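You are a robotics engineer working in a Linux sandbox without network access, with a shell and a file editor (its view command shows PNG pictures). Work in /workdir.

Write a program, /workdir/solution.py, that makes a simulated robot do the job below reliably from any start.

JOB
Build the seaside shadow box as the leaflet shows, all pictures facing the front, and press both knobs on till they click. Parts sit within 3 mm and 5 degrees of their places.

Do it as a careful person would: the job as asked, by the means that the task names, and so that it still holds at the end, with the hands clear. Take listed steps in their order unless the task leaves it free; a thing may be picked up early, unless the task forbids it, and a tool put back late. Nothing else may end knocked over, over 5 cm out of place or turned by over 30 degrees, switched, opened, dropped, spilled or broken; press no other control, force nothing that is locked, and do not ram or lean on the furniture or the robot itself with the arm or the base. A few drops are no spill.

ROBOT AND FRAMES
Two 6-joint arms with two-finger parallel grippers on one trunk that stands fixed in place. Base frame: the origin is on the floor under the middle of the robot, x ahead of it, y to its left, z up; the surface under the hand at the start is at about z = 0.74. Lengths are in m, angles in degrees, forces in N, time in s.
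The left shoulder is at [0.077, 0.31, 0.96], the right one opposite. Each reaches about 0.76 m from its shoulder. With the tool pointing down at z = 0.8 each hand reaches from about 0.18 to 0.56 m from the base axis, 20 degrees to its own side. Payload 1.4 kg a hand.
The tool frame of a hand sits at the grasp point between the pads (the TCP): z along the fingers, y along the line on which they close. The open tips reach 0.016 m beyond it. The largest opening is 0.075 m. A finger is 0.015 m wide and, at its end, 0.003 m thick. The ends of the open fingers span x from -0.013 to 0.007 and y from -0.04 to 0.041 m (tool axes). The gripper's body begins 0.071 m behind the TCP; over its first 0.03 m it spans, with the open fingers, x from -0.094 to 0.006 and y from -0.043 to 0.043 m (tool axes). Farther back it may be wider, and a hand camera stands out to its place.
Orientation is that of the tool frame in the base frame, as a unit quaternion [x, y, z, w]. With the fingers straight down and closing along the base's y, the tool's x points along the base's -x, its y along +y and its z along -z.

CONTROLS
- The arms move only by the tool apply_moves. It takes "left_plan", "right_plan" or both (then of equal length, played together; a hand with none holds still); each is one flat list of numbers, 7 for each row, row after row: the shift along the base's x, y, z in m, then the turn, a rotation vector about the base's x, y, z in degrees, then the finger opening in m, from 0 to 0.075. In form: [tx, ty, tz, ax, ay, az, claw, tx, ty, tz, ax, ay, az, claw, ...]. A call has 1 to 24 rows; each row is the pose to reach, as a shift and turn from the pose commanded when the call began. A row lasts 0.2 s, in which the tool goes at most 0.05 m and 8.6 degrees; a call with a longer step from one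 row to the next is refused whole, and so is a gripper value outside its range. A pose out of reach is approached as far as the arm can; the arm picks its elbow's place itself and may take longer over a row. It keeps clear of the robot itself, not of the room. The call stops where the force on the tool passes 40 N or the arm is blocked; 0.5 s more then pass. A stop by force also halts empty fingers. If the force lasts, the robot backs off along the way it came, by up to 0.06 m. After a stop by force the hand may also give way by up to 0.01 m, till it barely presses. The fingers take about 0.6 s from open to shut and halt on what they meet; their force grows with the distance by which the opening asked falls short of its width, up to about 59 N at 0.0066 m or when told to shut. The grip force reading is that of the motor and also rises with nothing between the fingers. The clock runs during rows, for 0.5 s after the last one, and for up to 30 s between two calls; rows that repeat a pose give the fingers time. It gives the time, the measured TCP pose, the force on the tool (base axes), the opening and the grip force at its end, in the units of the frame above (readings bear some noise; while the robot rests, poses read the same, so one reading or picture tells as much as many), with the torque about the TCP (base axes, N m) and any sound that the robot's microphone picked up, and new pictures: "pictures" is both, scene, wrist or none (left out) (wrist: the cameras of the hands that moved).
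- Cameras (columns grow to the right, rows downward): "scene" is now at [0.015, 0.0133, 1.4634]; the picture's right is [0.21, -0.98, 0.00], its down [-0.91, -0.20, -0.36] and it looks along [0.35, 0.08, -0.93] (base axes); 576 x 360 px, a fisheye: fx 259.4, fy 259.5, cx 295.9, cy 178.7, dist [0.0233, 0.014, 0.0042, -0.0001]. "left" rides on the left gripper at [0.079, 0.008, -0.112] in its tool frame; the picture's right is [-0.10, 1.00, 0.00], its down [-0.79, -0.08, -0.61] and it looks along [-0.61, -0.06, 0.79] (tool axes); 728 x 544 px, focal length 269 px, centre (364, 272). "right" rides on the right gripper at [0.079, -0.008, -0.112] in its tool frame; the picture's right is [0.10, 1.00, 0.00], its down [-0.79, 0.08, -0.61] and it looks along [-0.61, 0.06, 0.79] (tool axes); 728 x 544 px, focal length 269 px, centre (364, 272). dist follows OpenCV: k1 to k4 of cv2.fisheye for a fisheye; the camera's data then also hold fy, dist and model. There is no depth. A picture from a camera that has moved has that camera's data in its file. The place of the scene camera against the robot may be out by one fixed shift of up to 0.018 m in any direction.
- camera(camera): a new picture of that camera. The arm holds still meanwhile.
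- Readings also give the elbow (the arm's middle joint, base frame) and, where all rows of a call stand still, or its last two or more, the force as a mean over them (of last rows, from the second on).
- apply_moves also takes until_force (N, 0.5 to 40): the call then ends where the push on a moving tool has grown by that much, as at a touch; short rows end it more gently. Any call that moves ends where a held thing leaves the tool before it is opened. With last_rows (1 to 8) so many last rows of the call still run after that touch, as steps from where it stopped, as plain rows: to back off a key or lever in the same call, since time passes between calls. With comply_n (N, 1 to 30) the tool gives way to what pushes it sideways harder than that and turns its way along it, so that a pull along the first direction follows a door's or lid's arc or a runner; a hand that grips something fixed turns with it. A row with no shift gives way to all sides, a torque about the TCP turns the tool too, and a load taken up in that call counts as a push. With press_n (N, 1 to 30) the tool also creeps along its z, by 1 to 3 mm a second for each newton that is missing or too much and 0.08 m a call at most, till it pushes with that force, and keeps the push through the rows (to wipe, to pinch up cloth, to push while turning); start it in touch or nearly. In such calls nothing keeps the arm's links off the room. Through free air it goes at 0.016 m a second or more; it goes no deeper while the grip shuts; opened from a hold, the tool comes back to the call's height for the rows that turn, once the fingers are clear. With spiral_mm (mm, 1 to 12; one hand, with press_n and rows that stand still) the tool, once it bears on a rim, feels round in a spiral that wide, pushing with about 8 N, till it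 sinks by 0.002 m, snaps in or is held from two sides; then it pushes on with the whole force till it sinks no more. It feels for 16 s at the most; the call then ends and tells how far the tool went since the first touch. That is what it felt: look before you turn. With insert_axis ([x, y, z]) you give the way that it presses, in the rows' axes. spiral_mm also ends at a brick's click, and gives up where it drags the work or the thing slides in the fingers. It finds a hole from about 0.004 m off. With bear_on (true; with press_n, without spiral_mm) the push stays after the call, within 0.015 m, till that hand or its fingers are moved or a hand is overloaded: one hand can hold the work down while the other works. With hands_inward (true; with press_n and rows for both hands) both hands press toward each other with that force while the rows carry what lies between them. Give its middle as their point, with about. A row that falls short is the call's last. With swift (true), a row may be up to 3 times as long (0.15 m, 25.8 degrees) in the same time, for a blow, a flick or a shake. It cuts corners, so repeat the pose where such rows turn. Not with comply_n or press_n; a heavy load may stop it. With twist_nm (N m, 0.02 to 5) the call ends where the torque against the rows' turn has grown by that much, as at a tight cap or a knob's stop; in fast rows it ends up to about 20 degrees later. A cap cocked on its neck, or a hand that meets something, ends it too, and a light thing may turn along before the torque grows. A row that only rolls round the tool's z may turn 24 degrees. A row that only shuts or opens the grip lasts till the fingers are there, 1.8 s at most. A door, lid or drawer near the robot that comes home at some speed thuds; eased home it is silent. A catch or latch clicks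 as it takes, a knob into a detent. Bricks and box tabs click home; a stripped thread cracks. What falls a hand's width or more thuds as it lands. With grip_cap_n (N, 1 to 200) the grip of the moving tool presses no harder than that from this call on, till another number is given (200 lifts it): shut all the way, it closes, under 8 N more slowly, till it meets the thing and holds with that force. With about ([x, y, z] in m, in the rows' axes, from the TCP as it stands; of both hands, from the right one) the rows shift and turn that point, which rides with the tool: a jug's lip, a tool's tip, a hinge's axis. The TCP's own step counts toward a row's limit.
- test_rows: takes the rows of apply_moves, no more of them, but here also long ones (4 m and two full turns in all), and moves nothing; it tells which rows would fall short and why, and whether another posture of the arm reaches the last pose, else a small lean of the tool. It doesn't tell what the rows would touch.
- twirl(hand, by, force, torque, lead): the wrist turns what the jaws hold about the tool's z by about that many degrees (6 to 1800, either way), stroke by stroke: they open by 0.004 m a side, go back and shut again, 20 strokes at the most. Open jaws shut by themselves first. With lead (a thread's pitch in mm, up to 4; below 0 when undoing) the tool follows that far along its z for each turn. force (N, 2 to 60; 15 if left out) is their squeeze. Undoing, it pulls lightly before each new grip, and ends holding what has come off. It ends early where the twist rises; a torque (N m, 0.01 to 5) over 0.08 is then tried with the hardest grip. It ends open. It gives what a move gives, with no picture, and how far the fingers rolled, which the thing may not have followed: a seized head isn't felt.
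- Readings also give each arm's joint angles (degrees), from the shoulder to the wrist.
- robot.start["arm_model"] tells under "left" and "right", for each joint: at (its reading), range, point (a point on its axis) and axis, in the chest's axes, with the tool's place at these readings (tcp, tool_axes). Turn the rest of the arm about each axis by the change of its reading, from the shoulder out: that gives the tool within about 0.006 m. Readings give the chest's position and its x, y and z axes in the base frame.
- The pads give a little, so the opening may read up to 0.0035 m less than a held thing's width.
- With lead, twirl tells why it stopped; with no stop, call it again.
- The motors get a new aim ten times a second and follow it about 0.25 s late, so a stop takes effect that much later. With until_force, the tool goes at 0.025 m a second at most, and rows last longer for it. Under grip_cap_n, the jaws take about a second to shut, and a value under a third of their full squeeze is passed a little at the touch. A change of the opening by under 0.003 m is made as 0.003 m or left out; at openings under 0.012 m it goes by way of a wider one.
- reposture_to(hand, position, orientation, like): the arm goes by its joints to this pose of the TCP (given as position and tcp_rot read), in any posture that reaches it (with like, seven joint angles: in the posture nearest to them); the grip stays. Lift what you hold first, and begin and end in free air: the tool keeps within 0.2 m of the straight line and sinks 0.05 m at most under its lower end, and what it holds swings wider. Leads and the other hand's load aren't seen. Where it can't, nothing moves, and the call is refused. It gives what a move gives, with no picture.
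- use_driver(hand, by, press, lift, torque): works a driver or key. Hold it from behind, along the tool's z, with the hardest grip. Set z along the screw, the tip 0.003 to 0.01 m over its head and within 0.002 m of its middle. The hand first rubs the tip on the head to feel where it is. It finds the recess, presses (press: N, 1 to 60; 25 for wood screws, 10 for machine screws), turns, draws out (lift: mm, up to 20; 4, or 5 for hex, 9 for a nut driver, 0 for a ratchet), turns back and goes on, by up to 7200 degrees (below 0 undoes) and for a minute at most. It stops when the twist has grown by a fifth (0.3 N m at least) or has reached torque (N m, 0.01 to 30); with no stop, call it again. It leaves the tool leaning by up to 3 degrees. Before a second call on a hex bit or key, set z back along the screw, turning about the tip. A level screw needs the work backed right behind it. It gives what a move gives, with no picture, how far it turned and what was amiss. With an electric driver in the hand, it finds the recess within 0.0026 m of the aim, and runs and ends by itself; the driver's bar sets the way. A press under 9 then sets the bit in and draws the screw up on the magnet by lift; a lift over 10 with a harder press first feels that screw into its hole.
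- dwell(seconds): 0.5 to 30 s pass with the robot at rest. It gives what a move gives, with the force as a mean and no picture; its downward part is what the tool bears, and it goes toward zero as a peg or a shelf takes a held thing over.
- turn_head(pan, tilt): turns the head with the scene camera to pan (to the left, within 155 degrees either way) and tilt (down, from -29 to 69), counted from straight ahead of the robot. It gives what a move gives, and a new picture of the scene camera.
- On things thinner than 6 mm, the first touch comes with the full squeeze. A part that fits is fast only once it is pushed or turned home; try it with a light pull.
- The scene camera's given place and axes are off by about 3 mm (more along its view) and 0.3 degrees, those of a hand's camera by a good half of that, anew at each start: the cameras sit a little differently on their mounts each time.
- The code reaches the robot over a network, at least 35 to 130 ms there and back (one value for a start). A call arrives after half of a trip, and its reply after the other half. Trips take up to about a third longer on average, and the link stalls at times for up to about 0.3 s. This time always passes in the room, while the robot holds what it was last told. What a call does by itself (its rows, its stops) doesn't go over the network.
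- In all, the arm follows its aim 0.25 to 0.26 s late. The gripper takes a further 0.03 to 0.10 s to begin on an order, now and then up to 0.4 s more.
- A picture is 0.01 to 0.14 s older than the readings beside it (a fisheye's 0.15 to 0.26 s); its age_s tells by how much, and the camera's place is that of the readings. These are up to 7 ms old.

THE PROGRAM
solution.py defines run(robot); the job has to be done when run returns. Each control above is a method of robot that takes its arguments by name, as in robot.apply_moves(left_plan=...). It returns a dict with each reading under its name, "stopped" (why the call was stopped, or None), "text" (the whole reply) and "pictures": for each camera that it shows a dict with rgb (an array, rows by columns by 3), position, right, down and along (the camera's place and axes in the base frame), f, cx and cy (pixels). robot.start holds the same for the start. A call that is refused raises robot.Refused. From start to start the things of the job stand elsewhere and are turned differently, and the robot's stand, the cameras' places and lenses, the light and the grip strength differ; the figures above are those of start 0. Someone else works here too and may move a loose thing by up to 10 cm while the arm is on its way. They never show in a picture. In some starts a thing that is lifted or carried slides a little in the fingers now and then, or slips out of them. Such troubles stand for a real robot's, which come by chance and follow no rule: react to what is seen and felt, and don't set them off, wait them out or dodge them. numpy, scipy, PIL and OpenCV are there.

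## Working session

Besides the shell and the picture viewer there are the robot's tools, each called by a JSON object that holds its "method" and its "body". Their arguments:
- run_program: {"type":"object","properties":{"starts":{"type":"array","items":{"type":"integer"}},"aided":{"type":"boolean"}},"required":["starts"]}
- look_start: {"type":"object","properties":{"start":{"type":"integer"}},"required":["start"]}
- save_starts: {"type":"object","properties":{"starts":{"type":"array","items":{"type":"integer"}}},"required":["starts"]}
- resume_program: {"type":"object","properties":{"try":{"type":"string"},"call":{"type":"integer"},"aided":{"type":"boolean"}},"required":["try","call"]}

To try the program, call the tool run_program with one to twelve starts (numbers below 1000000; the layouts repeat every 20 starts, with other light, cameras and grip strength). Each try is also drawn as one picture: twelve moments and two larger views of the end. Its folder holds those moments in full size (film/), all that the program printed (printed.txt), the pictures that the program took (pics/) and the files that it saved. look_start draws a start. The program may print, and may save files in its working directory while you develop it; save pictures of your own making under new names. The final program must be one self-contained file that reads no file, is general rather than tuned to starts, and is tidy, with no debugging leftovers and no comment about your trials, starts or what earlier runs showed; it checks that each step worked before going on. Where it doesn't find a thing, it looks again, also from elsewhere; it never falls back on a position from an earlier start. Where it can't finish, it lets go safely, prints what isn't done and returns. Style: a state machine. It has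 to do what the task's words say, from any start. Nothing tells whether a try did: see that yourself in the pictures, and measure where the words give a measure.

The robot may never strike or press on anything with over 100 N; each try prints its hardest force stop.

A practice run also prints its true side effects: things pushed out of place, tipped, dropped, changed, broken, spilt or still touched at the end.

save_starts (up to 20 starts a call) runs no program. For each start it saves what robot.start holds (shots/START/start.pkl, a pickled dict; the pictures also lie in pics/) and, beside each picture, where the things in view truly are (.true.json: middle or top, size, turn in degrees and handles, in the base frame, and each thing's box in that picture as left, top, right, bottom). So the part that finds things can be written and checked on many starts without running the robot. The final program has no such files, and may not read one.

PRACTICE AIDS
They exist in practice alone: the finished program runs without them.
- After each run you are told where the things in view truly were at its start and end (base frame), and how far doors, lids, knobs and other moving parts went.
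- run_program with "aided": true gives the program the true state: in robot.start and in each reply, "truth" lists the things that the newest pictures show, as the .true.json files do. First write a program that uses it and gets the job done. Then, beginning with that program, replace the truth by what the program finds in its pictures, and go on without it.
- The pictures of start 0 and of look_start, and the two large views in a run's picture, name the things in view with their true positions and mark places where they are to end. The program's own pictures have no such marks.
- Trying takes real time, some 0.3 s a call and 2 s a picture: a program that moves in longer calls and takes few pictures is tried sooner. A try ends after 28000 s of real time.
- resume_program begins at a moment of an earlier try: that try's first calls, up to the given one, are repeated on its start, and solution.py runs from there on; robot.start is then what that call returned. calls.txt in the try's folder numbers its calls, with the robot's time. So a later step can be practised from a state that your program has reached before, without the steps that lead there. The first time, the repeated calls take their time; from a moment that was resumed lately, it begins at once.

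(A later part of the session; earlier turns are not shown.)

```bash
cd /workdir && grep -n -B16 -A16 "TROUBLE" runs/033_start51/log.txt | cut -c1-200; echo; grep "STATE" runs/033_start57/log.txt | awk '{printf "%s:%s-%s%s ", $1,$4,$5,$6} END{print ""}' | cut -c1-3000
```

```text
346- 270  730   reach left (0.454 0.231 0.866) (-0.6 1.2 -0.7)(0.1 0.2 -0.1) q (2 26 98 52 88 101) off (0.8 -0.0 0.2 4.2 2.6 -3.6) w28.2
347- 271  731   look#78L cutout board  500:1.00:0.97 d3.3 (0.1 0.9 -0.8)(-0.2 -0.0 0.2) err(2 -4 -1) y0.4 t0/0 
348- 271  731   settle 0 (-0.9 1.2 -2.1)(0.2 0.5 0.1) -> (-0.9 1.2 -2.1)(0.2 0.5 0.1)
349- 272  733   glide (-0.1 -0.2 1.2)(-0.6 -0.1 -0.1) w28.2 F(-0.3 0.2 1.3) T(0.02 0.02 0.02)
350- 273  734   look#79L cutout board  500:0.92:0.93 d1.5 (-0.0 -0.6 -0.6)(-0.1 0.0 0.0) err(2 -4 -1) y0.4 t0/0 
351- 277  738   settle 4 (-0.1 1.5 -2.2)(-0.5 0.0 -0.0) -> (-0.1 0.3 -0.5)(-0.8 0.1 -0.3)
352- 278  740   jaws 3.1 (-0.1 1.0 1.6)(-0.4 -0.1 -0.1) F(-2.3 0.1 0.3) T(-0.05 -0.03 -0.04)
353- 279  744   glide (-0.5 -0.1 -1.9)(0.1 -0.2 0.1) w3.1 F(2.7 0.2 -2.6) T(-0.01 -0.02 0.05)
354- 279  744 STATE carry big wheel 
355- 281  753   reach left (0.398 -0.064 0.917) (-3.3 19.5 0.2)(4.2 0.7 -0.3) q (42 55 36 80 88 85) off (0.8 -0.1 0.2 4.3 2.5 -3.8) w3.1
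356- 282  755   look#80L box  500:0.89:0.90 d3.1 (4.1 1.7 2.7)(-0.3 -0.8 -0.3) err(3 -5 0) y0.0 t0/0 
357- 283  760   reach right (0.458 -0.179 0.845) (1.3 1.4 0.8)(0.2 -0.2 -0.1) q (8 48 72 62 60 -17) off (-0.2 -0.4 0.4 3.2 -0.3 -1.0) w33.8
358- 284  761   look#81R box  500:0.94:0.84 d2.0 (-0.6 -0.7 0.7)(-0.1 0.0 0.1) err(3 -5 0) y0.0 t0/0 BAD:wave 151:0.09
359- 284  762     spot big wheel 500:0.83 d8.5 (0.3 0.1 -1.3)(0.1 -0.3 -0.0) err(4 -5 -1) y-0.3 t5/4 => (-7.8 23.6 86.5)(4.5 1.3 0.6)
360- 284  762 STATE insert big wheel in hand (0.3 -0.0 0.2)(0.2 0.5 0.0) eyes 2
361- 287  765   settle 3 (-7.8 23.7 -0.8)(4.5 1.3 -0.6) -> (-5.6 34.0 -8.8)(6.6 0.7 0.0)
362: 287  765 TROUBLE something is in the way of the big wheel
363- 287  765 STATE recover big wheel 
364- 288  766   jaws 3.1 (-0.0 -0.0 -0.1)(-0.0 0.0 0.0) F(-3.1 3.0 -2.9) T(-0.41 -0.42 0.02)
365- 289  768   jaws 33.8 (0.1 -0.1 -0.5)(0.0 0.0 0.0) F(-2.9 -0.4 0.3) T(-0.02 0.00 0.00)
366- 289  768 STATE survey big wheel 
367- 291  778   reach right (0.186 -0.480 0.990) (-1.0 -1.8 0.5)(0.0 -0.6 0.1) q (-57 -4 105 76 90 -1) off (-0.2 -0.3 0.5 3.2 -0.3 -1.0) w33.8
368- 294  792   reach left (0.186 0.480 0.990) (6.6 0.8 -2.5)(-0.6 -1.7 0.4) q (-60 -2 103 76 88 -1) off (0.7 -0.0 0.1 4.3 2.8 -3.7) w3.1
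369- 295  795 STATE carry big wheel 
370- 297  807   reach left (0.398 -0.063 0.919) (-1.2 10.5 -2.3)(2.9 -0.3 -0.3) q (42 54 38 81 87 85) off (0.9 -0.0 0.1 4.3 2.8 -3.7) w3.1
371- 298  808   look#83L box  500:0.83:0.90 d3.6 (2.9 0.9 1.5)(-0.4 -0.5 -0.1) err(4 -5 0) y-0.2 t0/0 
372- 300  819   reach right (0.455 -0.177 0.847) (-0.4 1.1 -0.2)(0.1 0.1 -0.0) q (8 47 73 62 60 -16) off (-0.3 -0.3 0.4 3.2 -0.3 -1.0) w33.8
373- 301  820   look#84R box  500:0.95:0.86 d3.9 (0.7 -0.7 -0.2)(-0.0 -0.1 0.3) err(4 -5 0) y-0.2 t0/0 BAD:wave 157:0.10
374- 301  820     spot big wheel 500:0.88 d8.6 (-0.2 -0.1 -0.3)(-0.1 0.3 -0.0) err(4 -5 -1) y0.2 t3/3 => (-3.7 13.3 90.8)(3.2 0.6 0.4)
375- 301  820 STATE insert big wheel in hand (0.5 -0.0 0.4)(0.1 0.2 0.0) eyes 2
376- 304  825   settle 3 (-3.6 13.4 -5.2)(3.2 0.6 -0.4) -> (-2.5 11.5 4.8)(2.2 0.0 -0.2)
377- 305  829   glide (2.2 -10.4 2.4)(-2.9 -0.6 0.0) w3.1 F(1.2 -1.3 0.0) T(0.01 0.03 0.02)
378- 308  833   settle 3 (3.0 -14.2 1.3)(-2.9 -0.6 0.0) -> (1.0 -5.1 0.9)(-1.2 -0.3 -0.0)

0:survey-surf 4:calibrate-surf 18:arrange-surf 18:drag-surfbox 41:arrange-surf 41:pick-surfx0 51:carry-surf 59:insert-surfin 135:release-surf 139:inspect-surf 141:pick-beachhuts 150:carry-beachhuts 153:insert-beachhuts 217:release-beachhuts 223:inspect-beachhuts 225:pick-boatx0 235:carry-boat 243:insert-boatin 274:release-boat 278:inspect-boat 280:straighten-wave 280:pick-boatx0 288:insert-boatin 290:release-boat 295:inspect-boat 296:pick-wavex0 305:carry-wave 309:insert-wavein 319:release-wave 324:inspect-wave 326:pick-pierx-12 334:carry-pier 339:insert-pierin 372:release-pier 376:inspect-pier 378:pick-lighthousex0 388:carry-lighthouse 393:insert-lighthousein 410:release-lighthouse 416:inspect-lighthouse 418:pick-bigwheel 429:carry-bigwheel 434:insert-bigwheel 453:release-bigwheel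 457:inspect-bigwheel 459:straighten-leftside 459:pick-bigwheel 468:insert-bigwheel 473:release-bigwheel 478:inspect-bigwheel 479:straighten-leftside 479:pick-bigwheel 487:insert-bigwheel 489:release-bigwheel 494:inspect-bigwheel 495:straighten-leftside 495:pick-bigwheel 501:insert-bigwheel 503:release-bigwheel 508:inspect-bigwheel 509:review-leftside 515:arrange-leftside 515:pick-leftside 525:carry-leftside 531:insert-leftside 546:release-leftside 548:inspect-leftside 550:pick-rightside 559:carry-rightside 566:insert-rightside 581:release-rightside 583:inspect-rightside 585:pick-skyx0 598:carry-sky 606:insert-skyin 629:release-sky 631:inspect-sky 633:pick-panex0 643:carry-pane 651:insert-panein 674:release-pane 676:inspect-pane 678:review-topframe 683:arrange-topframe 683:pick-topframe 694:carry-topframe 698:insert-topframe 711:release-topframe 713:inspect-topframe 714:pick-frontknob 725:carry-frontknob 730:insert-frontknob 742:press-frontknob 748:release-frontknob 750:inspect-frontknob 750:pick-backknob 761:carry-backknob 766:insert-backknob 775:press-backknob 781:release-backknob 783:inspect-backknob 783:tidy- 
```

```bash
cd /workdir && cat dev/fin.py; cat dev/sm.sh
```

```text
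"""final truth of each part against its seat (aided runs)"""
import sys
src=open('/workdir/dev/lk.py').read().split("if __name__")[0]
exec(src);exec(_d[_d.index('TNAME ='):_d.index('def vs_truth')])
for run in sys.argv[1:]:
    job,S=open_run(run);print('==',run)
    last={}
    for s in S['looks']:
        T={}
        for t in s['truth'] or []: T.setdefault(t['name'],[]).append(t)
        if 'shadow box frame' not in T: continue
        unsnap(job,s);b=T['shadow box frame'][0];B=job.kit.box.pose()
        yaw=heading(B)+wrap(b['yaw']-heading(B),180);Bt=shift(*b['centre'][:2],TABLE_Z)@turn('z',yaw)
        for p in job.kit.parts:
            if p not in job.todo and TNAME.get(p.name,p.name) in T:
                k=p.mesh.packed().corners;c=apply(p.seat,(k.min(0)+k.max(0))/2)
                e=min(((apply(inverse(Bt),t['centre'])-c)*1000 for t in T[TNAME.get(p.name,p.name)]),key=np.linalg.norm)
                t=min(T[TNAME.get(p.name,p.name)],key=lambda t:np.linalg.norm(apply(inverse(Bt),t['centre'])-c))
                if np.linalg.norm(e)<30: last.setdefault(p.name,[]).append(np.r_[e,t['tilt']])
    for n,v in last.items(): v=np.array(v);print('%-17s'%n,v[-1].round(1),'mean',v.mean(0).round(1),'max tilt',v[:,3].max())
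print(t)
#!/bin/bash
# summary of runs: sm.sh 018
for d in runs/$1_start*; do echo "== $d"; grep -E "STATE insert|STATE drag|lowered|TROUBLE|TEXT|Traceback" $d/log.txt | awk '{ if ($3=="STATE" && $4=="insert") printf "; %s%s:", $5, ($6=="in"?"":substr($6,1,1)); else if ($3=="STATE") printf " [drag]"; else if ($3=="lowered") printf " %s", substr($NF,2); else if ($3=="TROUBLE") printf " !T@%s", $1; else if ($3=="TEXT") printf " %s", (index($0,"snap")?"snap":"txt@" $1); else printf " CRASH"}'; echo; tail -1 $d/log.txt; done
```

```bash
cd /workdir && ls && wc -l src/*.py && diff -r src src_033 && cat build.sh
```

```text
__pycache__
build.sh
dev
lib0.py
mont.py
old
pics
runs
shots
solution.py
src
src_018
src_020
src_021
src_024
src_026
src_027
src_033
start0
tab.py
tab.txt
v
     9 src/00_head.py
    93 src/10_geometry.py
    76 src/15_chain.py
   170 src/20_render.py
   204 src/30_track.py
   270 src/40_parts.py
   137 src/50_belief.py
   215 src/55_view.py
   282 src/60_arm.py
   178 src/65_kit.py
   347 src/70_plan.py
    80 src/72_fitting.py
   281 src/75_crew.py
   395 src/80_job.py
  2737 total
#!/bin/bash
# usage: build.sh [extra dev files]
cd /workdir; cat src/*.py "$@" > solution.py; python3 -m py_compile solution.py && wc -l solution.py
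```

```bash
cd /workdir && cat src/80_job.py
```

```text
# ---------------------------------------------------------------------------
# The job, as a state machine: each state does one step and returns the next
# ---------------------------------------------------------------------------
class Job(Crew):
    """Builds the parts in, one after the other."""
    PECKS = ((0, 0), (0, 0), (0, 1.2), (0, -1.2), (2, 0), (-2, 0))
    MOST_STATES, MOST_TROUBLES, MOST_PINCHES = 60, 5, 5

    def __init__(self, robot):
        super().__init__(robot)
        self.todo, self.borrowed, self.eyes, self.pinched = list(self.kit.parts), {}, [], []
        self.states = self.troubles = self.misses = self.clicks = self.shifts = 0
        self.part = self.grip = self.lift = self.fitting = self.mover = self.goal = None
        self.stand, self.shaken = np.eye(4), False

    def run(self):
        state = self.survey
        while state is not None:
            self.states += 1
            try:
                state = state()
            except (Trouble, self.robot.Refused) as trouble:
                print(f"Trouble: {trouble}.")
                self.troubles += 1
                state = self.recover if self.troubles <= self.MOST_TROUBLES + 2 else self.give_up

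    def spent(self):
        """Whether the present part has taken too many steps, or has given too much trouble."""
        return self.states > self.MOST_STATES or self.troubles > self.MOST_TROUBLES

    def clicked(self):
        """Whether a click has been heard since the present part was picked up."""
        return self.fitting.arm.clicks > self.clicks

    def leaning(self, most=1.8 * MM):
        """The cutouts that lean in their sockets, so that their tops are off by more than a distance."""
        return [part for part in self.kit.cutouts
                if part not in self.todo and part.height * np.radians(tilt(part.local)) > most]

    def survey(self):
        """Finds everything with the scene camera; what stays hidden is sought with the hands' cameras."""
        kit = self.kit
        self.park(*self.arms.values())
        known = [thing for thing in kit.things() if thing.parent is None and thing is not kit.leaflet]
        for view in self.views():
            if known:
                for thing in known:
                    self.belief.loosen(thing, flat(2, 0.1 if thing in kit.knobs else 1))
                matches = self.study(view, known[0])
                kit.unknown += [thing for thing in known if not witnessed(matches, thing).seen]
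                known = []
            kit.seek_unknown(view)
            if not kit.unknown:
                return self.choose if self.plan.homes else self.calibrate
        raise Trouble("not in sight: " + ", ".join(thing.name for thing in kit.unknown))

    def calibrate(self):
        """Each hand looks at its board and at the box, which tells how its joints are off."""
        boards = self.kit.boards
        for arm in reversed(self.arms.values()):
            self.park(self.other(arm))
            for thing in (boards[arm.side], self.kit.box):
                if self.visit(arm, self.plan.overlooks(arm, thing.pose()[:3, 3])):
                    self.find_fingers(arm, self.sight(arm, thing))
        self.plan.homes = {board: board.pose() for board in boards.values()}
        return self.choose

    def choose(self):
        """Decides what has to be done before the next part can be built in."""
        if self.held():
            part = self.held()
            fits = np.isfinite(self.plan.seat_option(part, part.local, BRUSH)[0])
            slid = not within(inverse(part.local), self.grip, 0.012, 8)
            if self.spent() or self.misses > 1 or (slid and not fits):
                return self.put_back
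            return self.carry if fits else self.make_way
        if self.spent():
            return self.give_up
        if not self.todo:
            return self.tidy
        if any(self.pinched.count(part) < self.MOST_PINCHES for part in self.leaning()):
            return self.straighten
        if self.shifts < 5 and not within(self.kit.box.pose(), self.stand, 0.015, 8):
            return self.arrange
        if self.shaken and self.todo[0] in (self.kit.parts[len(self.kit.cutouts)], self.kit.lid):
            return self.review
        return self.prepare

    def arrange(self):
        """Sends the box to where all the remaining parts can be built in, unless it stands well enough."""
        box = self.kit.box
        inertia = 3 + 2 * self.shifts + len(self.kit.with_riders(box))
        self.stand, self.mover, self.goal = box.pose(), box, self.plan.box_goal(self.todo, inertia)
        if self.goal is None:
            return self.choose
        self.shifts += 1
        return self.drag

    def prepare(self):
        """Chooses the grip for the next part. Its board is drawn nearer first if it is hard to reach."""
        part = self.part = self.todo[0]
        if np.isinf(self.plan.pick_costs(part, 6.5).min()):
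            self.mover, self.goal = part.board, self.plan.board_goal(part.board, self.todo)
            if self.goal is not None:
                return self.drag
            if np.isinf(self.plan.pick_costs(part).min()):
                raise Trouble(f"the {part.name} cannot be reached")
        choice = self.plan.grip_for(part)
        if choice is None:
            return self.make_way
        self.grip, self.lift = choice
        return self.pick

    def make_way(self):
        """Sends the box to another place, since the next part cannot be built in where it stands."""
        self.mover, self.goal = self.kit.box, self.plan.box_goal(self.todo)
        if self.goal is not None:
            return self.drag
        if self.held():
            return self.put_back
        raise Trouble(f"there is no place for the box at which the {self.todo[0].name} goes in")

    def drag(self):
        """Slides the box or a board over the table toward its goal."""
        thing, belief = self.mover, self.belief
        passengers = [part for part in self.kit.loose() if self.kit.lies_on(thing, part.pose()[:3, 3])]
        if thing is self.kit.box:
            self.shaken = True
        else:
            self.borrowed.setdefault(thing, thing.pose())
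        with belief.riding(passengers, thing):
            haul = self.plan.haul(thing, self.plan.track(thing, self.goal))
            if haul is None:
                raise Trouble(f"the {thing.name} cannot be gripped")
            arm, grip, thickness, count = haul
            self.park(self.other(arm))
            if not self.take_hold(arm, thing, grip, 0.035, thickness, thickness + PICK_GAP):
                return self.choose
            track, held = self.plan.track(thing, self.goal)[:count], inverse(thing.pose()) @ arm.pose()
            try:
                arm.tow(track, held, thing.mesh.footprint())
            finally:
                belief.put(thing, None, levelled(arm.pose() @ inverse(held)), flat(6, 4))
        arm.jaws(thickness + PICK_GAP)
        arm.rise(0.035)
        self.sight(arm, thing)
        return self.choose

    def pick(self):
        """Takes a part and lifts it clear, also of the deck. One that already stands in its seat is only set right."""
        part, kit = self.part, self.kit
        arm, base = self.arms[part.side], part.parent
        opening = self.plan.opening(part, part.pose() @ self.grip, self.lift)
        if not self.take_hold(arm, part, self.grip, self.lift, part.thickness, opening):
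            return self.choose
        forward = max(DECK_EDGE + 0.02 - apply(part.pose(), part.skin[:, :3])[:, 0].min(), 0) * (base is None)
        if base is None:
            part.holder = inverse(part.board.pose()) @ shift(x=forward) @ part.pose()
        if base is kit.box:
            seat = min((part.seat @ turned for turned in part.turns), key=lambda T: gap(T, part.local)[1])
            self.fitting, self.eyes = Fitting(arm, part, base, seat, part.entry, self.lift), [arm]
        self.todo, self.misses = [part] + [other for other in self.todo if other is not part], 0
        self.belief.attach(part, arm.tool)
        self.loosen_in_hand(part, (0.3, 3, 0.3), (3, 0.5, 3))
        centred = sigmas(0.15, (2, 0, 3) if part in kit.knobs else (1, 0, 0.2))
        self.belief.steer(part, inverse(self.grip), inverse(part.local) @ shift(*PINCH), slice(1, 6, 2), centred)
        if base is kit.box:
            return self.insert
        self.clicks = arm.clicks
        arm.glide([shift(x, 0, part.depth + z) @ arm.pose() for x, z in ((0, 0.012), (forward, 0.018))], pace=0.004)
        self.belief.loosen(part.board, flat(1, 0.5))
        self.check_grip(arm, part)
        return self.choose

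    def check_grip(self, arm, part):
        if not arm.holds(part.thickness):
            raise Trouble(f"the {part.name} has slipped out of the fingers")

    def carry(self):
        """Brings the part above its seat."""
        part = self.held()
        arm = self.arms[part.side]
        _, seat, hover = self.plan.seat_option(part, part.local, BRUSH)
        fitting = self.fitting = Fitting(arm, part, self.kit.box, seat, part.entry, hover)
        heights = np.arange(hover, (PIN_TOP + 14) * MM - seat[2, 3], 0.005)
        fitting.hover = max([z for z in heights if arm.solve(fitting.aim(z))[1] > 4], default=hover)
        if self.hover_over(fitting) and np.isfinite(self.plan.seat_option(part, part.local, BRUSH)[0]):
            return self.insert
        return self.choose

    def put_back(self):
        """Brings the part above the place from which it was taken."""
        part = self.held()
        self.fitting = Fitting(self.arms[part.side], part, part.board, part.holder, part.depth, part.depth + 0.03)
        return self.insert if self.hover_over(self.fitting) or self.hover_over(self.fitting) else self.give_up

    def hover_over(self, fitting):
        """Takes the part to where its way down starts and sees how it is held. Tells whether that place still holds."""
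        arm, part = fitting.arm, fitting.part
        aimed = fitting.aim(fitting.hover)
        self.travel(arm, shift(z=0.004) @ aimed)
        self.check_grip(arm, part)
        self.sight(arm, fitting.base)
        if not within(fitting.aim(fitting.hover), aimed, 0.015, 6):
            return False
        aside = 0.3 if part in self.kit.knobs else 1.5
        self.loosen_in_hand(part, (aside, 0.05, aside), (0.3, 4, 0.1))
        self.belief.loosen(part, sigmas((0, 0, 4), 0))
        self.eyes = [self.other(arm), arm]
        if not (part.upright and self.post_watcher(fitting)):
            self.eyes = [arm]
            self.park(self.other(arm))
            if self.check(fitting, self.eyes)[0].missing and not part.upright:
                self.loosen_in_hand(part, (aside, 0.05, aside), (0.3, 14, 0.1))
                if self.check(fitting, self.eyes)[0].missing and fitting.base is self.kit.box:
                    self.misses += 1
                    raise Trouble(f"the {part.name} is not seen in the fingers")
        return within(fitting.aim(fitting.hover), aimed, 0.015, 6)

    def insert(self):
        """Lines the part up just above its socket, grooves or pins, and lowers it home."""
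        fitting = self.fitting
        arm, part = fitting.arm, fitting.part
        for offset in self.PECKS:
            if not fitting.engaged():
                fitting.approach()
                for _ in range(3):
                    arm.settle(fitting.aim(fitting.entry + 5 * MM), fitting.foot(), sigmas((2, 2, 2.5), 1.5), 3)
                    error = fitting.errors()
                    self.check_grip(arm, part)
                    self.check(fitting, self.eyes)
                    if np.abs(fitting.errors() - error).max() < 3 * MM:
                        break
                fitting.enter(offset)
            fitting.lower(offset)
            self.check_grip(arm, part)
            laid_down = fitting.base is not self.kit.box and not part.upright
            if (fitting.guided() or laid_down) and fitting.height() < 0.02:
                return self.release
            self.belief.loosen(fitting.base, flat(1, 0.5))
            self.loosen_in_hand(part, (0.5, 0.1, 0.5), (0.7, 1.5, 0.2))
            self.check(fitting, self.eyes)
            if fitting.seated():
                return self.press if part in self.kit.knobs and fitting.base is self.kit.box else self.release
        if fitting.engaged():
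            return self.release
        self.misses += 1
        raise Trouble(f"the {part.name} does not go in")

    def press(self):
        """Presses the held knob on. Without a click it is let go only if it is well down on its pin."""
        fitting = self.fitting
        self.bear_down(fitting.arm.pose(), fitting.foot())
        if not self.clicked() and fitting.height() > 2.5 * MM:
            fitting.approach()
            self.misses += 1
            raise Trouble(f"the {fitting.part.name} has not gone onto its pin")
        return self.release

    def poke(self):
        """Presses a knob that has not clicked yet with the closed fingertips."""
        arm, knob = self.fitting.arm, self.fitting.part
        hand = pose(matrix=arm.pose()[:3, :3]) @ shift(*-PINCH)

        def above(height):
            return shift(*apply(knob.pose(), (0, 0, knob.height + height))) @ hand

        arm.jaws(0.0)
        for height in (7 * MM, 3 * MM):
            self.check(self.fitting, [arm])
            arm.settle(above(height), PINCH, sigmas(1, 1.5), 4)
        self.bear_down(above(0), PINCH)
        arm.rise(0.02, pace=0.006)
        arm.jaws(knob.thickness + PICK_GAP)
        if not self.clicked():
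            raise Trouble(f"the {knob.name} does not click")
        return self.inspect

    def bear_down(self, goal, point):
        """Presses harder and harder until there is a click."""
        arm = self.fitting.arm
        for newtons in (3, 8, 13, 18, 22, 26):
            if not self.clicked():
                arm.push(goal, point, newtons)
        arm.push(goal, point, 1)
        arm.relax()

    def release(self):
        """Lets go of the part and draws back. A cutout is first stood upright, with the strain taken off it."""
        fitting = self.fitting
        arm, part, height = fitting.arm, fitting.part, max(fitting.height(), 0)
        lift = max(self.lift, fitting.hover if fitting.entry < 0.02 else 0)
        if part in self.kit.cutouts:
            fitting.square()
            arm.relax()
            self.check(fitting, [arm])
            fitting.square()
        arm.jaws(self.plan.opening(part, arm.pose(), lift))
        self.belief.put(part, fitting.base, shift(z=height / 2) @ fitting.seat,
                        sigmas((0.5, 0.5, 1.5 + height / MM / 2), (1.5, 1, 0.7)))
        self.belief.loosen(fitting.base, flat(1, 0.5))
        self.shaken = True
        arm.rise(lift, pace=0.006)
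        return self.inspect

    def inspect(self):
        """Checks that the part sits in its place."""
        fitting, kit = self.fitting, self.kit
        part = fitting.part
        if part in kit.knobs and self.clicked():
            return self.tick_off(fitting.seat)
        matches = self.check(fitting, self.eyes)
        if any(match.missing for match in matches) and not any(match.clear for match in matches):
            self.belief.loosen(part, sigmas((1, 1, 10), (2, 3, 1)))
            if not any(match.seen for match in self.check(fitting, self.eyes)):
                if part in kit.knobs:
                    self.belief.attach(part, None)
                    kit.unknown.append(part)
                raise Trouble(f"the {part.name} is not seen in its place")
        if fitting.base is not kit.box:
            if not part.upright:
                self.belief.attach(part, None)
            return self.choose
        if part in kit.knobs and fitting.engaged():
            return self.poke
        lean = np.degrees(rotation_vector(inverse(fitting.seat) @ part.local)[0]) if part in kit.cutouts else 0
        standing = fitting.seat @ turn("x", np.clip(lean, -5, 5))
        if not within(part.local, standing, 2.5 * MM, 4):
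            raise Trouble(f"the {part.name} does not sit right")
        return self.tick_off(standing)

    def tick_off(self, place):
        """The present part is done; it has this pose in the box."""
        self.belief.put(self.fitting.part, self.kit.box, place, IN_SLOT)
        self.todo.remove(self.fitting.part)
        self.states = self.troubles = 0
        return self.choose

    def review(self):
        """Looks down into the box to see which cutouts lean. The box's place is then weighed anew."""
        arm, box = self.arms[self.todo[0].side], self.kit.box
        self.shaken, self.stand = False, np.eye(4)
        self.park(self.other(arm))
        if self.visit(arm, self.plan.overlooks(arm, box.pose()[:3, 3], 0.24, 1.0)):
            view = self.sight(arm, box)
            for cutout in self.kit.cutouts:
                self.fit_lean(view, cutout)
        return self.choose

    def straighten(self):
        """Chooses a grip with which to stand a leaning cutout upright again, if the fingers can get at it."""
        self.part = min(self.leaning(), key=self.pinched.count)
        self.pinched.append(self.part)
        cost, self.grip, self.lift = min(self.plan.pick_options(self.part, grips=self.part.crowns), key=by_first)
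        return self.pick if np.isfinite(cost) else self.choose

    def tidy(self):
        """Pushes back a board that was pulled far from its place, and draws the hands away."""
        for board, home in self.borrowed.items():
            if gap(board.pose(), home)[0] > 0.035:
                self.mover, self.goal = board, home
                return self.drag
        self.park(*self.arms.values())
        print("The shadow box is built, and both knobs have clicked.")
        for part in self.leaning(4 * MM):
            print(f"Not done: the {part.name} still leans in its socket.")

    def recover(self):
        """Gets the hands clear after a step went wrong, so that the table can be looked over anew."""
        for arm in self.arms.values():
            part = self.load(arm)
            arm.jaws(arm.opening)
            if part and arm.holds(part.thickness):
                if self.fitting and self.fitting.part is part and self.fitting.engaged():
                    return self.give_up if self.spent() else self.insert
            else:
                self.let_go(arm)
                self.kit.unknown += [part] if part else []
            self.back_off(arm)
        return self.choose if self.spent() else self.survey

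    def give_up(self):
        """Sets down what is held, draws the hands away, and tells what is not done."""
        for arm in self.free_first(self.arms.values()) * 2:
            with contextlib.suppress(Trouble, self.robot.Refused):
                if self.load(arm):
                    self.creep(arm, -0.005, lambda clearance: clearance < 4 * MM)
                self.let_go(arm)
                self.back_off(arm)
                self.park(arm)
        print("Not done: " + (", ".join(part.name for part in self.todo) or "pushing the board back") + ".")


def run(robot):
    Job(robot).run()
```

```bash
cd /workdir && cat src/00_head.py src/60_arm.py src/72_fitting.py
```

```text
"""Builds the seaside shadow box with two soft arms, guided by the hand cameras."""
import contextlib
import itertools
import operator

import cv2
import numpy as np
from scipy.spatial.transform import Rotation

# ---------------------------------------------------------------------------
# Moving an arm
# ---------------------------------------------------------------------------
class Trouble(Exception):
    """A step did not work out."""


class Obstacles:
    """The bounding boxes of some (mesh, pose) items."""
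    FAR = 0.04

    def __init__(self, items):
        solids = [(inverse(T @ middle), half) for mesh, T in items for middle, half in mesh.solids]
        self.frames = np.array([frame for frame, _ in solids]).reshape(-1, 4, 4)
        self.halves = np.array([half for _, half in solids]).reshape(-1, 3)

    def distances(self, points, chosen=slice(None)):
        frames = self.frames[chosen]
        local = points @ frames[:, :3, :3].transpose(0, 2, 1) + frames[:, None, :3, 3]
        beyond = np.abs(local) - self.halves[chosen, None]
        return np.linalg.norm(np.maximum(beyond, 0), axis=2) + np.minimum(beyond.max(2), 0)

    def clearance(self, T, probes):
        """The least gap, up to FAR, between the boxes and balls (x, y, z, radius) given in the frame T."""
        points = apply(T, probes[:, :3])
        low, high = points.min(0), points.max(0)
        frames = self.frames
        middles = -(frames[:, None, :3, 3] @ frames[:, :3, :3])[:, 0]
        extents = (self.halves[:, None] @ np.abs(frames[:, :3, :3]))[:, 0] + self.FAR + probes[:, 3].max()
        near = ((middles + extents > low) & (middles - extents < high)).all(1)
        return min((self.distances(points, near) - probes[:, 3]).min(initial=self.FAR), self.FAR)


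class Arm:
    """One arm. All poses that it is given are true ones, as the belief has them."""
    OFFSETS = np.radians([0.5, 0.6, 0.6, 3, 2.5, 3.5])
    SLACK = sigmas(1.2, 0.35)
    FRICTION = np.array([0.13, 0.5, 0.2, 0.15, 0.24, 0.18])
    SCATTER, LEAST_STEP = np.radians([0.1, 0.14, 0.18, 0.16, 0.12, 0.13]), 0.06
    STIFFNESS, WIDEST = np.radians([80, 80, 80, 11, 10, 10]), 0.075

    def __init__(self, robot, belief, side):
        self.robot, self.belief, self.side, self.chain = robot, belief, side, Chain(robot.start, side)
        self.outward = 1 if side == "left" else -1
        self.berth = shift(0.186, 0.48 * self.outward, 0.99) @ turn("z", 55 * self.outward) @ DOWN
        self.shoulder = belief.add(Thing("shoulder", None, None, np.eye(4)), sigmas(25, 0.05))
        self.joints = belief.add(Joints(self.chain, self.shoulder), self.OFFSETS)
        self.tool = belief.add(Thing("hand", None, self.joints, np.eye(4)), self.SLACK)
        # Whatever the joints' offsets, the position reads about right on the table ahead of the shoulder.
        self.joints.read(shift(0.38, 0.31 * self.outward, 0.8) @ DOWN)
        belief.tell(belief.slopes(self.joints)[:3], np.zeros(3), np.full(3, 2.5 * MM))
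        self.clicks = 0
        self.note(robot.start)
        self.mount = inverse(self.joints.reading) @ camera_pose(robot.start["pictures"][side])
        self.lens = hand_picture(robot.start["pictures"][side]).lens
        self.camera = belief.add(Thing("camera", None, self.tool, self.mount), sigmas(1.5, 0.2))
        self.command, self.opening = self.joints.reading, self.width
        self.friction, self.sag = self.FRICTION, np.zeros(6)

    def pose(self):
        return self.tool.pose()

    def items(self):
        return hand_items(self.pose(), self.width)

    def fingers(self):
        return Mesh().add(FINGER, shift(y=self.width / 2)).add(FINGER, MIRROR @ shift(y=self.width / 2))

    def links(self):
        """The forearm and the wrist, as rough bars."""
        bars, places = [], apply(self.shoulder.local, self.joints.places)
        for a, b in zip(places[1:5], places[2:6]):
            length = np.linalg.norm(b - a)
            axis = np.cross((0, 0, 1), b - a)
            lean = rotation(axis / (np.linalg.norm(axis) + 1e-9) * np.arccos((b - a)[2] / length))
            bars.append((Mesh().block((-42, 42), (-42, 42), (-30, length / MM + 30), CHARCOAL), pose(a, lean)))
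        return bars

    def balls(self, angles):
        """Balls (x, y, z, radius) that outline the arm from the elbow on, at these joint readings."""
        places = apply(self.shoulder.local, self.chain.forward(angles + self.joints.offsets)[1])
        spine, hand = np.vstack([np.linspace(places[2], places[3], 7), places[4:]]), hand_probes(self.opening)
        hand = np.vstack([hand[hand[:, 3] == 0][::5], hand[hand[:, 3] > 0]])
        return np.vstack([np.c_[spine, np.full(len(spine), 0.05)],
                          np.c_[apply(self.place(angles), hand[:, :3]), hand[:, 3]]])

    def holds(self, thickness):
        return self.opening == 0 and thickness - 3.6 * MM < self.width < thickness + 1.5 * MM

    def note(self, reply):
        """Takes in the readings of a reply. What was known of the arm's give fades as it moves."""
        side = self.side
        reading = pose(reply[side + "_position"], Rotation.from_quat(reply[side + "_tcp_rot"]).as_matrix())
        distance, angle = gap(reading, self.joints.reading)
        travel = distance / 0.25 + angle / 60
        share = np.exp(-travel)
        self.tool.local = nudge(share * step_of(self.tool.local))
        self.belief.fade(self.tool, share, self.SLACK)
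        self.belief.loosen(self.joints, self.OFFSETS * 0.03 * np.sqrt(travel))
        self.joints.read(reading)
        self.width = reply[side + "_width"]
        self.clicks += any(sound in reply["text"] for sound in ("snap", "click"))

    def solve(self, poses):
        """Joint readings at which the tool truly has these poses, and the degrees to spare."""
        return self.chain.solve(inverse(self.shoulder.local) @ poses @ inverse(self.tool.local), self.joints.offsets)

    def place(self, angles):
        """The tool's true pose at these joint readings."""
        return self.shoulder.local @ self.chain.forward(angles + self.joints.offsets)[0] @ self.tool.local

    def send(self, commands, opening=None, rest=1, pace=0.03, **options):
        """Plays commanded poses, with rows put between them as needed, and holds the last one for some rows."""
        self.opening = min(self.opening if opening is None else opening, self.WIDEST)
        rows = []
        for a, b in zip([self.command, *commands], commands):
            count = max(1, int(np.ceil(max(np.divide(gap(a, b), (pace, 6))))))
            rows += [blend(a, b, (k + 1) / count) for k in range(count)]
        rows += [rows[-1] if rows else self.command] * rest
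        for first in range(0, len(rows), 22):
            chunk, origin = rows[first:first + 22], self.command
            plan = [[*(T[:3, 3] - origin[:3, 3]), *np.degrees(arc_between(origin, T)), self.opening] for T in chunk]
            reply = self.robot.apply_moves(**{self.side + "_plan": np.ravel(plan).tolist()}, **options)
            self.note(reply)
            self.command = chunk[-1]
            if reply["stopped"] or "out of reach" in reply["text"]:
                self.wait()
                self.command = self.aim(self.joints.angles)
                raise Trouble(f"the {self.side} arm was stopped: {reply['stopped'] or 'out of reach'}")

    def eased(self, path):
        """A path of joint readings with more put between them where the elbow, nearly straight, has to go slowly."""
        rows = []
        for a, b in zip([self.joints.angles, *path], path):
            rate = np.interp(min(a[2], b[2]), (30, 55), (2, 6))
            rows += list(np.linspace(a, b, 2 + int(abs(b[2] - a[2]) / rate))[1:])
        return rows

    def drive(self, path, free=True, lead=0.0, **options):
        """Goes through joint readings, commanding each joint ahead by a lead and by what its friction holds back.

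        A joint that is to stay is commanded to the middle of its friction band. In free air, the
        error that remains tells how wide the bands are and where they lie.
        """
        reached, ways, commands = self.joints.angles, np.zeros(6), []
        for angles in self.eased(path):
            moving = np.abs(angles - reached) > self.LEAST_STEP
            ways = np.where(moving, np.sign(angles - reached), ways)
            reached = np.where(moving, angles, reached)
            commands.append(self.aim(reached + lead + ways * self.friction))
        self.send(commands, **options)
        if free:
            short = np.clip(reached - self.joints.angles, -1, 1)
            self.sag = np.clip(self.sag + 0.3 * short * ((ways != 0) | (np.abs(short) > 0.3)), -2.5, 2.5)
            self.friction = np.clip(self.friction + 0.1 * np.clip(short, -0.4, 0.4) * ways,
                                    0.5 * self.FRICTION, 2 * self.FRICTION)

    def aim(self, angles):
        """The pose to command for these joint angles, given how the joints sag."""
        return self.chain.forward(np.clip(angles + self.sag, *(self.chain.limits + (0.5, -0.5)).T))[0]

    def lead(self, points, forces):
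        """The degrees by which the soft joints are deflected when the hand exerts forces at points (base frame)."""
        here = self.pose()
        force, torque = np.sum(forces, 0), np.cross(np.subtract(points, here[:3, 3]), forces).sum(0)
        return self.joints.slopes.T @ np.r_[force @ here[:3, :3], torque @ here[:3, :3]] / self.STIFFNESS

    def glide(self, poses, pace=0.01, **options):
        """Goes straight from pose to pose."""
        path = []
        for a, b in zip([self.pose(), *poses], poses):
            count = max(1, int(np.ceil(max(np.divide(gap(a, b), (pace, 4))))))
            path += [blend(a, b, (k + 1) / count) for k in range(count)]
        self.drive(self.solve(path)[0], **options)

    def rise(self, height, **options):
        self.glide([shift(z=height) @ self.pose()], **options)

    def error(self, goal, point):
        """The step that would bring a point of the tool to the goal, and that point's step for a radian of each joint.

        Both are given in level axes: along the fingers' faces, across them, and up.
        """
        here, along = self.pose(), np.cross(goal[:3, 1], (0, 0, 1))
        along /= np.linalg.norm(along)
        axes = np.array([along, np.cross((0, 0, 1), along), (0, 0, 1)])
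        step = np.r_[axes @ (apply(goal, point) - apply(here, point)), axes @ arc_between(here, goal)]
        return step, adjoint(inverse(pose(apply(here, point), axes.T)) @ self.joints.pose()) @ self.joints.slopes

    def step_to(self, goal, point, tolerance, **options):
        """One small move toward the goal. As each joint that moves adds some scatter, only the useful ones do."""
        step, slopes = self.error(goal, point)
        step, slopes, best = step / tolerance, slopes / tolerance[:, None], (np.inf, None)
        for used in list(itertools.product((0, 1), repeat=6))[1:]:
            change = np.linalg.lstsq(slopes * used, step, rcond=None)[0]
            change *= np.degrees(np.abs(change)) > self.LEAST_STEP
            scatter = (slopes * self.SCATTER * (change != 0)) ** 2
            cost = ((step - slopes @ change) ** 2).sum() + 0.5 * scatter.sum() + 1e3 * (not change.any())
            best = min(best, (cost, np.degrees(change)), key=by_first)
        self.drive([self.joints.angles + best[1]], **options)

    def settle(self, goal, point, tolerance, tries=8, **options):
        """Corrects the arm until a point of the tool is within a tolerance of where it would be at the goal."""
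        for _ in range(tries):
            if (np.abs(self.error(goal, point)[0]) < tolerance).all():
                return
            self.step_to(goal, point, tolerance, **options)

    def push(self, goal, point, newtons, sway=0.0):
        """Presses a point of the tool straight down, by deflecting the joints from where they would be at a goal.

        With sway, a level force meanwhile winds outward to that many newtons, which works a caught part loose.
        """
        turns = np.linspace(0, 2, 15)[:15 * (sway > 0)]
        winding = sway * (0.4 + 0.3 * turns) * np.exp(2j * np.pi * turns)
        angles, commands = self.solve(goal)[0], []
        for level in (0, 0, *winding, 0):
            lead = self.lead([apply(self.pose(), point)], [(level.real, level.imag, -newtons)])
            commands.append(self.aim(angles + lead + np.clip(lead, -self.friction, self.friction)))
        self.send(commands, rest=2, pace=0.015 if sway else 0.008)

    def tow(self, track, held, sole):
        """Slides a gripped thing along a track. The joints lead by what the friction under its sole takes."""
        newtons = 3.5
        for first in range(0, len(track) - 1, 4):
            leg = track[first:first + 5]
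            feet, ways = apply(leg[0], sole), apply(leg[-1], sole) - apply(leg[0], sole)
            unit = self.lead(feet, ways / (np.linalg.norm(ways, axis=1)[:, None] + 0.3 * MM) / len(sole))
            goals = [shift(z=-2 * MM) @ T @ held for T in leg[1:]]
            self.glide(goals, pace=0.004, free=False, lead=newtons * unit)
            short, torques = self.solve(goals[-1])[0] - self.joints.angles, unit * self.STIFFNESS
            newtons = np.clip(newtons + 0.6 * short @ torques / (unit @ torques + 0.05), 1, 8)
        self.relax()

    def relax(self):
        """Stops pushing: the joints are commanded to where they are."""
        self.drive([self.joints.angles], free=False, pace=0.008)

    def wait(self):
        self.note(self.robot.dwell(seconds=1.0))

    def jaws(self, opening):
        self.send([], opening, rest=4)

    def exits(self, end, obstacles, probes, room):
        """Clear ways up and in from a pose, each as its cost, its joint readings and the gap at its far end."""
        radius = self.chain.radius(end)
        inward = self.chain.to_wrist(end) * (-1, -1, 0) / radius
        needed, found = min(obstacles.clearance(end, probes) - 1.5 * MM, room), []
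        for lift, pull, power in itertools.product((0, 0.03, 0.06, 0.1, 0.15), (0, 0.04, 0.09), (2, 0.7)):
            if (power < 1 and not (lift and pull)) or pull > max(radius - 0.14, 0):
                continue
            shares = np.linspace(0, 1, 2 + int((lift + pull) / 0.015))
            steps = np.outer(shares ** power, inward * pull) + np.outer(shares, (0, 0, lift))
            path, spare = self.solve([shift(*step) @ end for step in steps])
            path = np.clip(path, *(self.chain.limits + (1, -1)).T)
            gaps = [obstacles.clearance(self.place(angles), probes) for angles in path]
            if min(gaps) >= needed:
                stretch = np.maximum(np.minimum(spare[0], (14, 3)) - spare.min(), 0) @ (0.012, 0.06)
                cost = lift + 1.3 * pull + 10 * max(room - gaps[-1], 0) + stretch
                found.append((cost, list(path), gaps[-1] - 1.5 * MM))
        return found

    def routes(self, goal, obstacles, probes, room=0.022):
        """Clear ways to the goal, as joint readings, the shortest first. A way may rise and draw in at either end."""
        def crossing(a, b, gaps):
            ends = self.place(a), self.place(b)
            distance, angle = gap(*ends)
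            path = np.linspace(a, b, 2 + int(max(distance / 0.02, angle / 5, np.abs(b - a).max() / 5)))
            for T in map(self.place, path):
                needed = min(room, *(near + 0.1 * gap(T, end)[0] for near, end in zip(gaps, ends)))
                if obstacles.clearance(T, probes) < needed:
                    return None
            return list(path)

        pairs = itertools.product(*(self.exits(end, obstacles, probes, room) for end in (self.pose(), goal)))
        for (_, first, near), (_, last, far) in sorted(pairs, key=lambda pair: pair[0][0] + pair[1][0]):
            middle = crossing(first[-1], last[-1], (near, far))
            if middle:
                yield first[1:] + middle + last[::-1]


# ---------------------------------------------------------------------------
# Lowering a held part into a slot or onto pins
# ---------------------------------------------------------------------------
class Fitting:
    """A held part's way down to a seat on a base. It meets the base at the height entry and starts at hover."""
    # Presses, each as newtons down and newtons of sway, for a part that is caught at the mouth or farther in.
    AT_MOUTH = ((2, 0.6), (2, 1.3), (3, 2.0), (4, 2.4))
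    INSIDE = (None, (3, 0.0), (5, 1.0), (8, 1.5), (11, 1.5))
    MOUTH, GIVE = 4.5 * MM, 0.25 * MM

    def __init__(self, arm, part, base, seat, entry, hover):
        self.arm, self.part, self.base, self.seat, self.entry, self.hover = arm, part, base, seat, entry, hover

    def aim(self, height, offset=(0, 0)):
        """The tool's pose that holds the part that high above the seat, and so many mm beside it."""
        return shift(z=height) @ self.base.pose() @ self.seat @ at(*offset) @ inverse(self.part.local)

    def foot(self):
        return self.part.local[:3, 3]

    def errors(self):
        """How far each corner of the part's sole is from its place."""
        return apply(inverse(self.base.pose() @ self.seat) @ self.part.pose(), self.part.sole) - self.part.sole

    def height(self):
        return self.errors()[:, 2].mean()

    def astray(self):
        return np.abs(self.errors()[:, :2]).max()

    def guided(self):
        """Whether a panel is so far down between the posts that it runs in their grooves."""
        return self.entry > 0.05 and self.height() < self.entry - 0.03

    def engaged(self):
        return self.guided() or (self.errors()[:, 2].max() < self.entry - self.MOUTH and self.astray() < 3.5 * MM)

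    def seated(self):
        return self.engaged() and self.height() < self.part.short

    def approach(self):
        """Brings the part to just above the mouth, from below or from above."""
        arm, near = self.arm, self.entry + 6 * MM
        if self.height() < near:
            arm.rise(near - self.errors()[:, 2].min(), pace=0.005)
        else:
            arm.settle(self.aim(self.hover), self.foot(), sigmas((2, 2, 6), 1.5), 3)
            if np.abs(arm.error(self.aim(self.hover), self.foot())[0][:3]).max() > 0.012:
                raise Trouble(f"something is in the way of the {self.part.name}")
            arm.glide([self.aim(near)], pace=0.006)

    def enter(self, offset):
        """Lines the part up finely and sets it into the mouth."""
        self.arm.settle(self.aim(self.entry + 4 * MM, offset), self.foot(), self.part.tolerance, 6)
        self.arm.step_to(self.aim(self.entry - 3 * MM, offset), self.foot(), self.part.tolerance, free=False)

    def lower(self, offset):
        """Lowers the part step by step. Where it catches it is pressed, gently at first, and worked about."""
        lowest, stalls = self.height(), 0
        while lowest > 0.5 * MM and (self.guided() or self.astray() < 5 * MM):
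            inside = lowest < self.entry - self.MOUTH
            presses = self.INSIDE[:2 if lowest < self.part.short + 0.5 * MM else None] if inside else self.AT_MOUTH
            if stalls >= len(presses):
                break
            if presses[stalls]:
                self.arm.push(self.aim(lowest, (0, 0) if inside else offset), self.foot(), *presses[stalls])
                reached = self.height() + self.GIVE * presses[stalls][0]
            else:
                goal = self.aim(lowest - (0.015 if lowest > 0.018 else 0.006))
                self.arm.step_to(goal, self.foot(), self.part.tolerance * (1, 1, 0.4, 1, 1, 1), free=False)
                reached = self.height()
            lowest, stalls = (reached, 0) if reached < lowest - 1.5 * MM else (lowest, stalls + 1)
        self.arm.relax()

    def square(self):
        """Stands a seated plate upright in the play of its socket, by turning it about its foot."""
        beside = self.part.pose()[:3, 3] - (self.base.pose() @ self.seat)[:3, 3]
        self.arm.settle(shift(*beside) @ self.aim(0), self.foot(), sigmas(3, (0.5, 3, 3)), 3, free=False)
```

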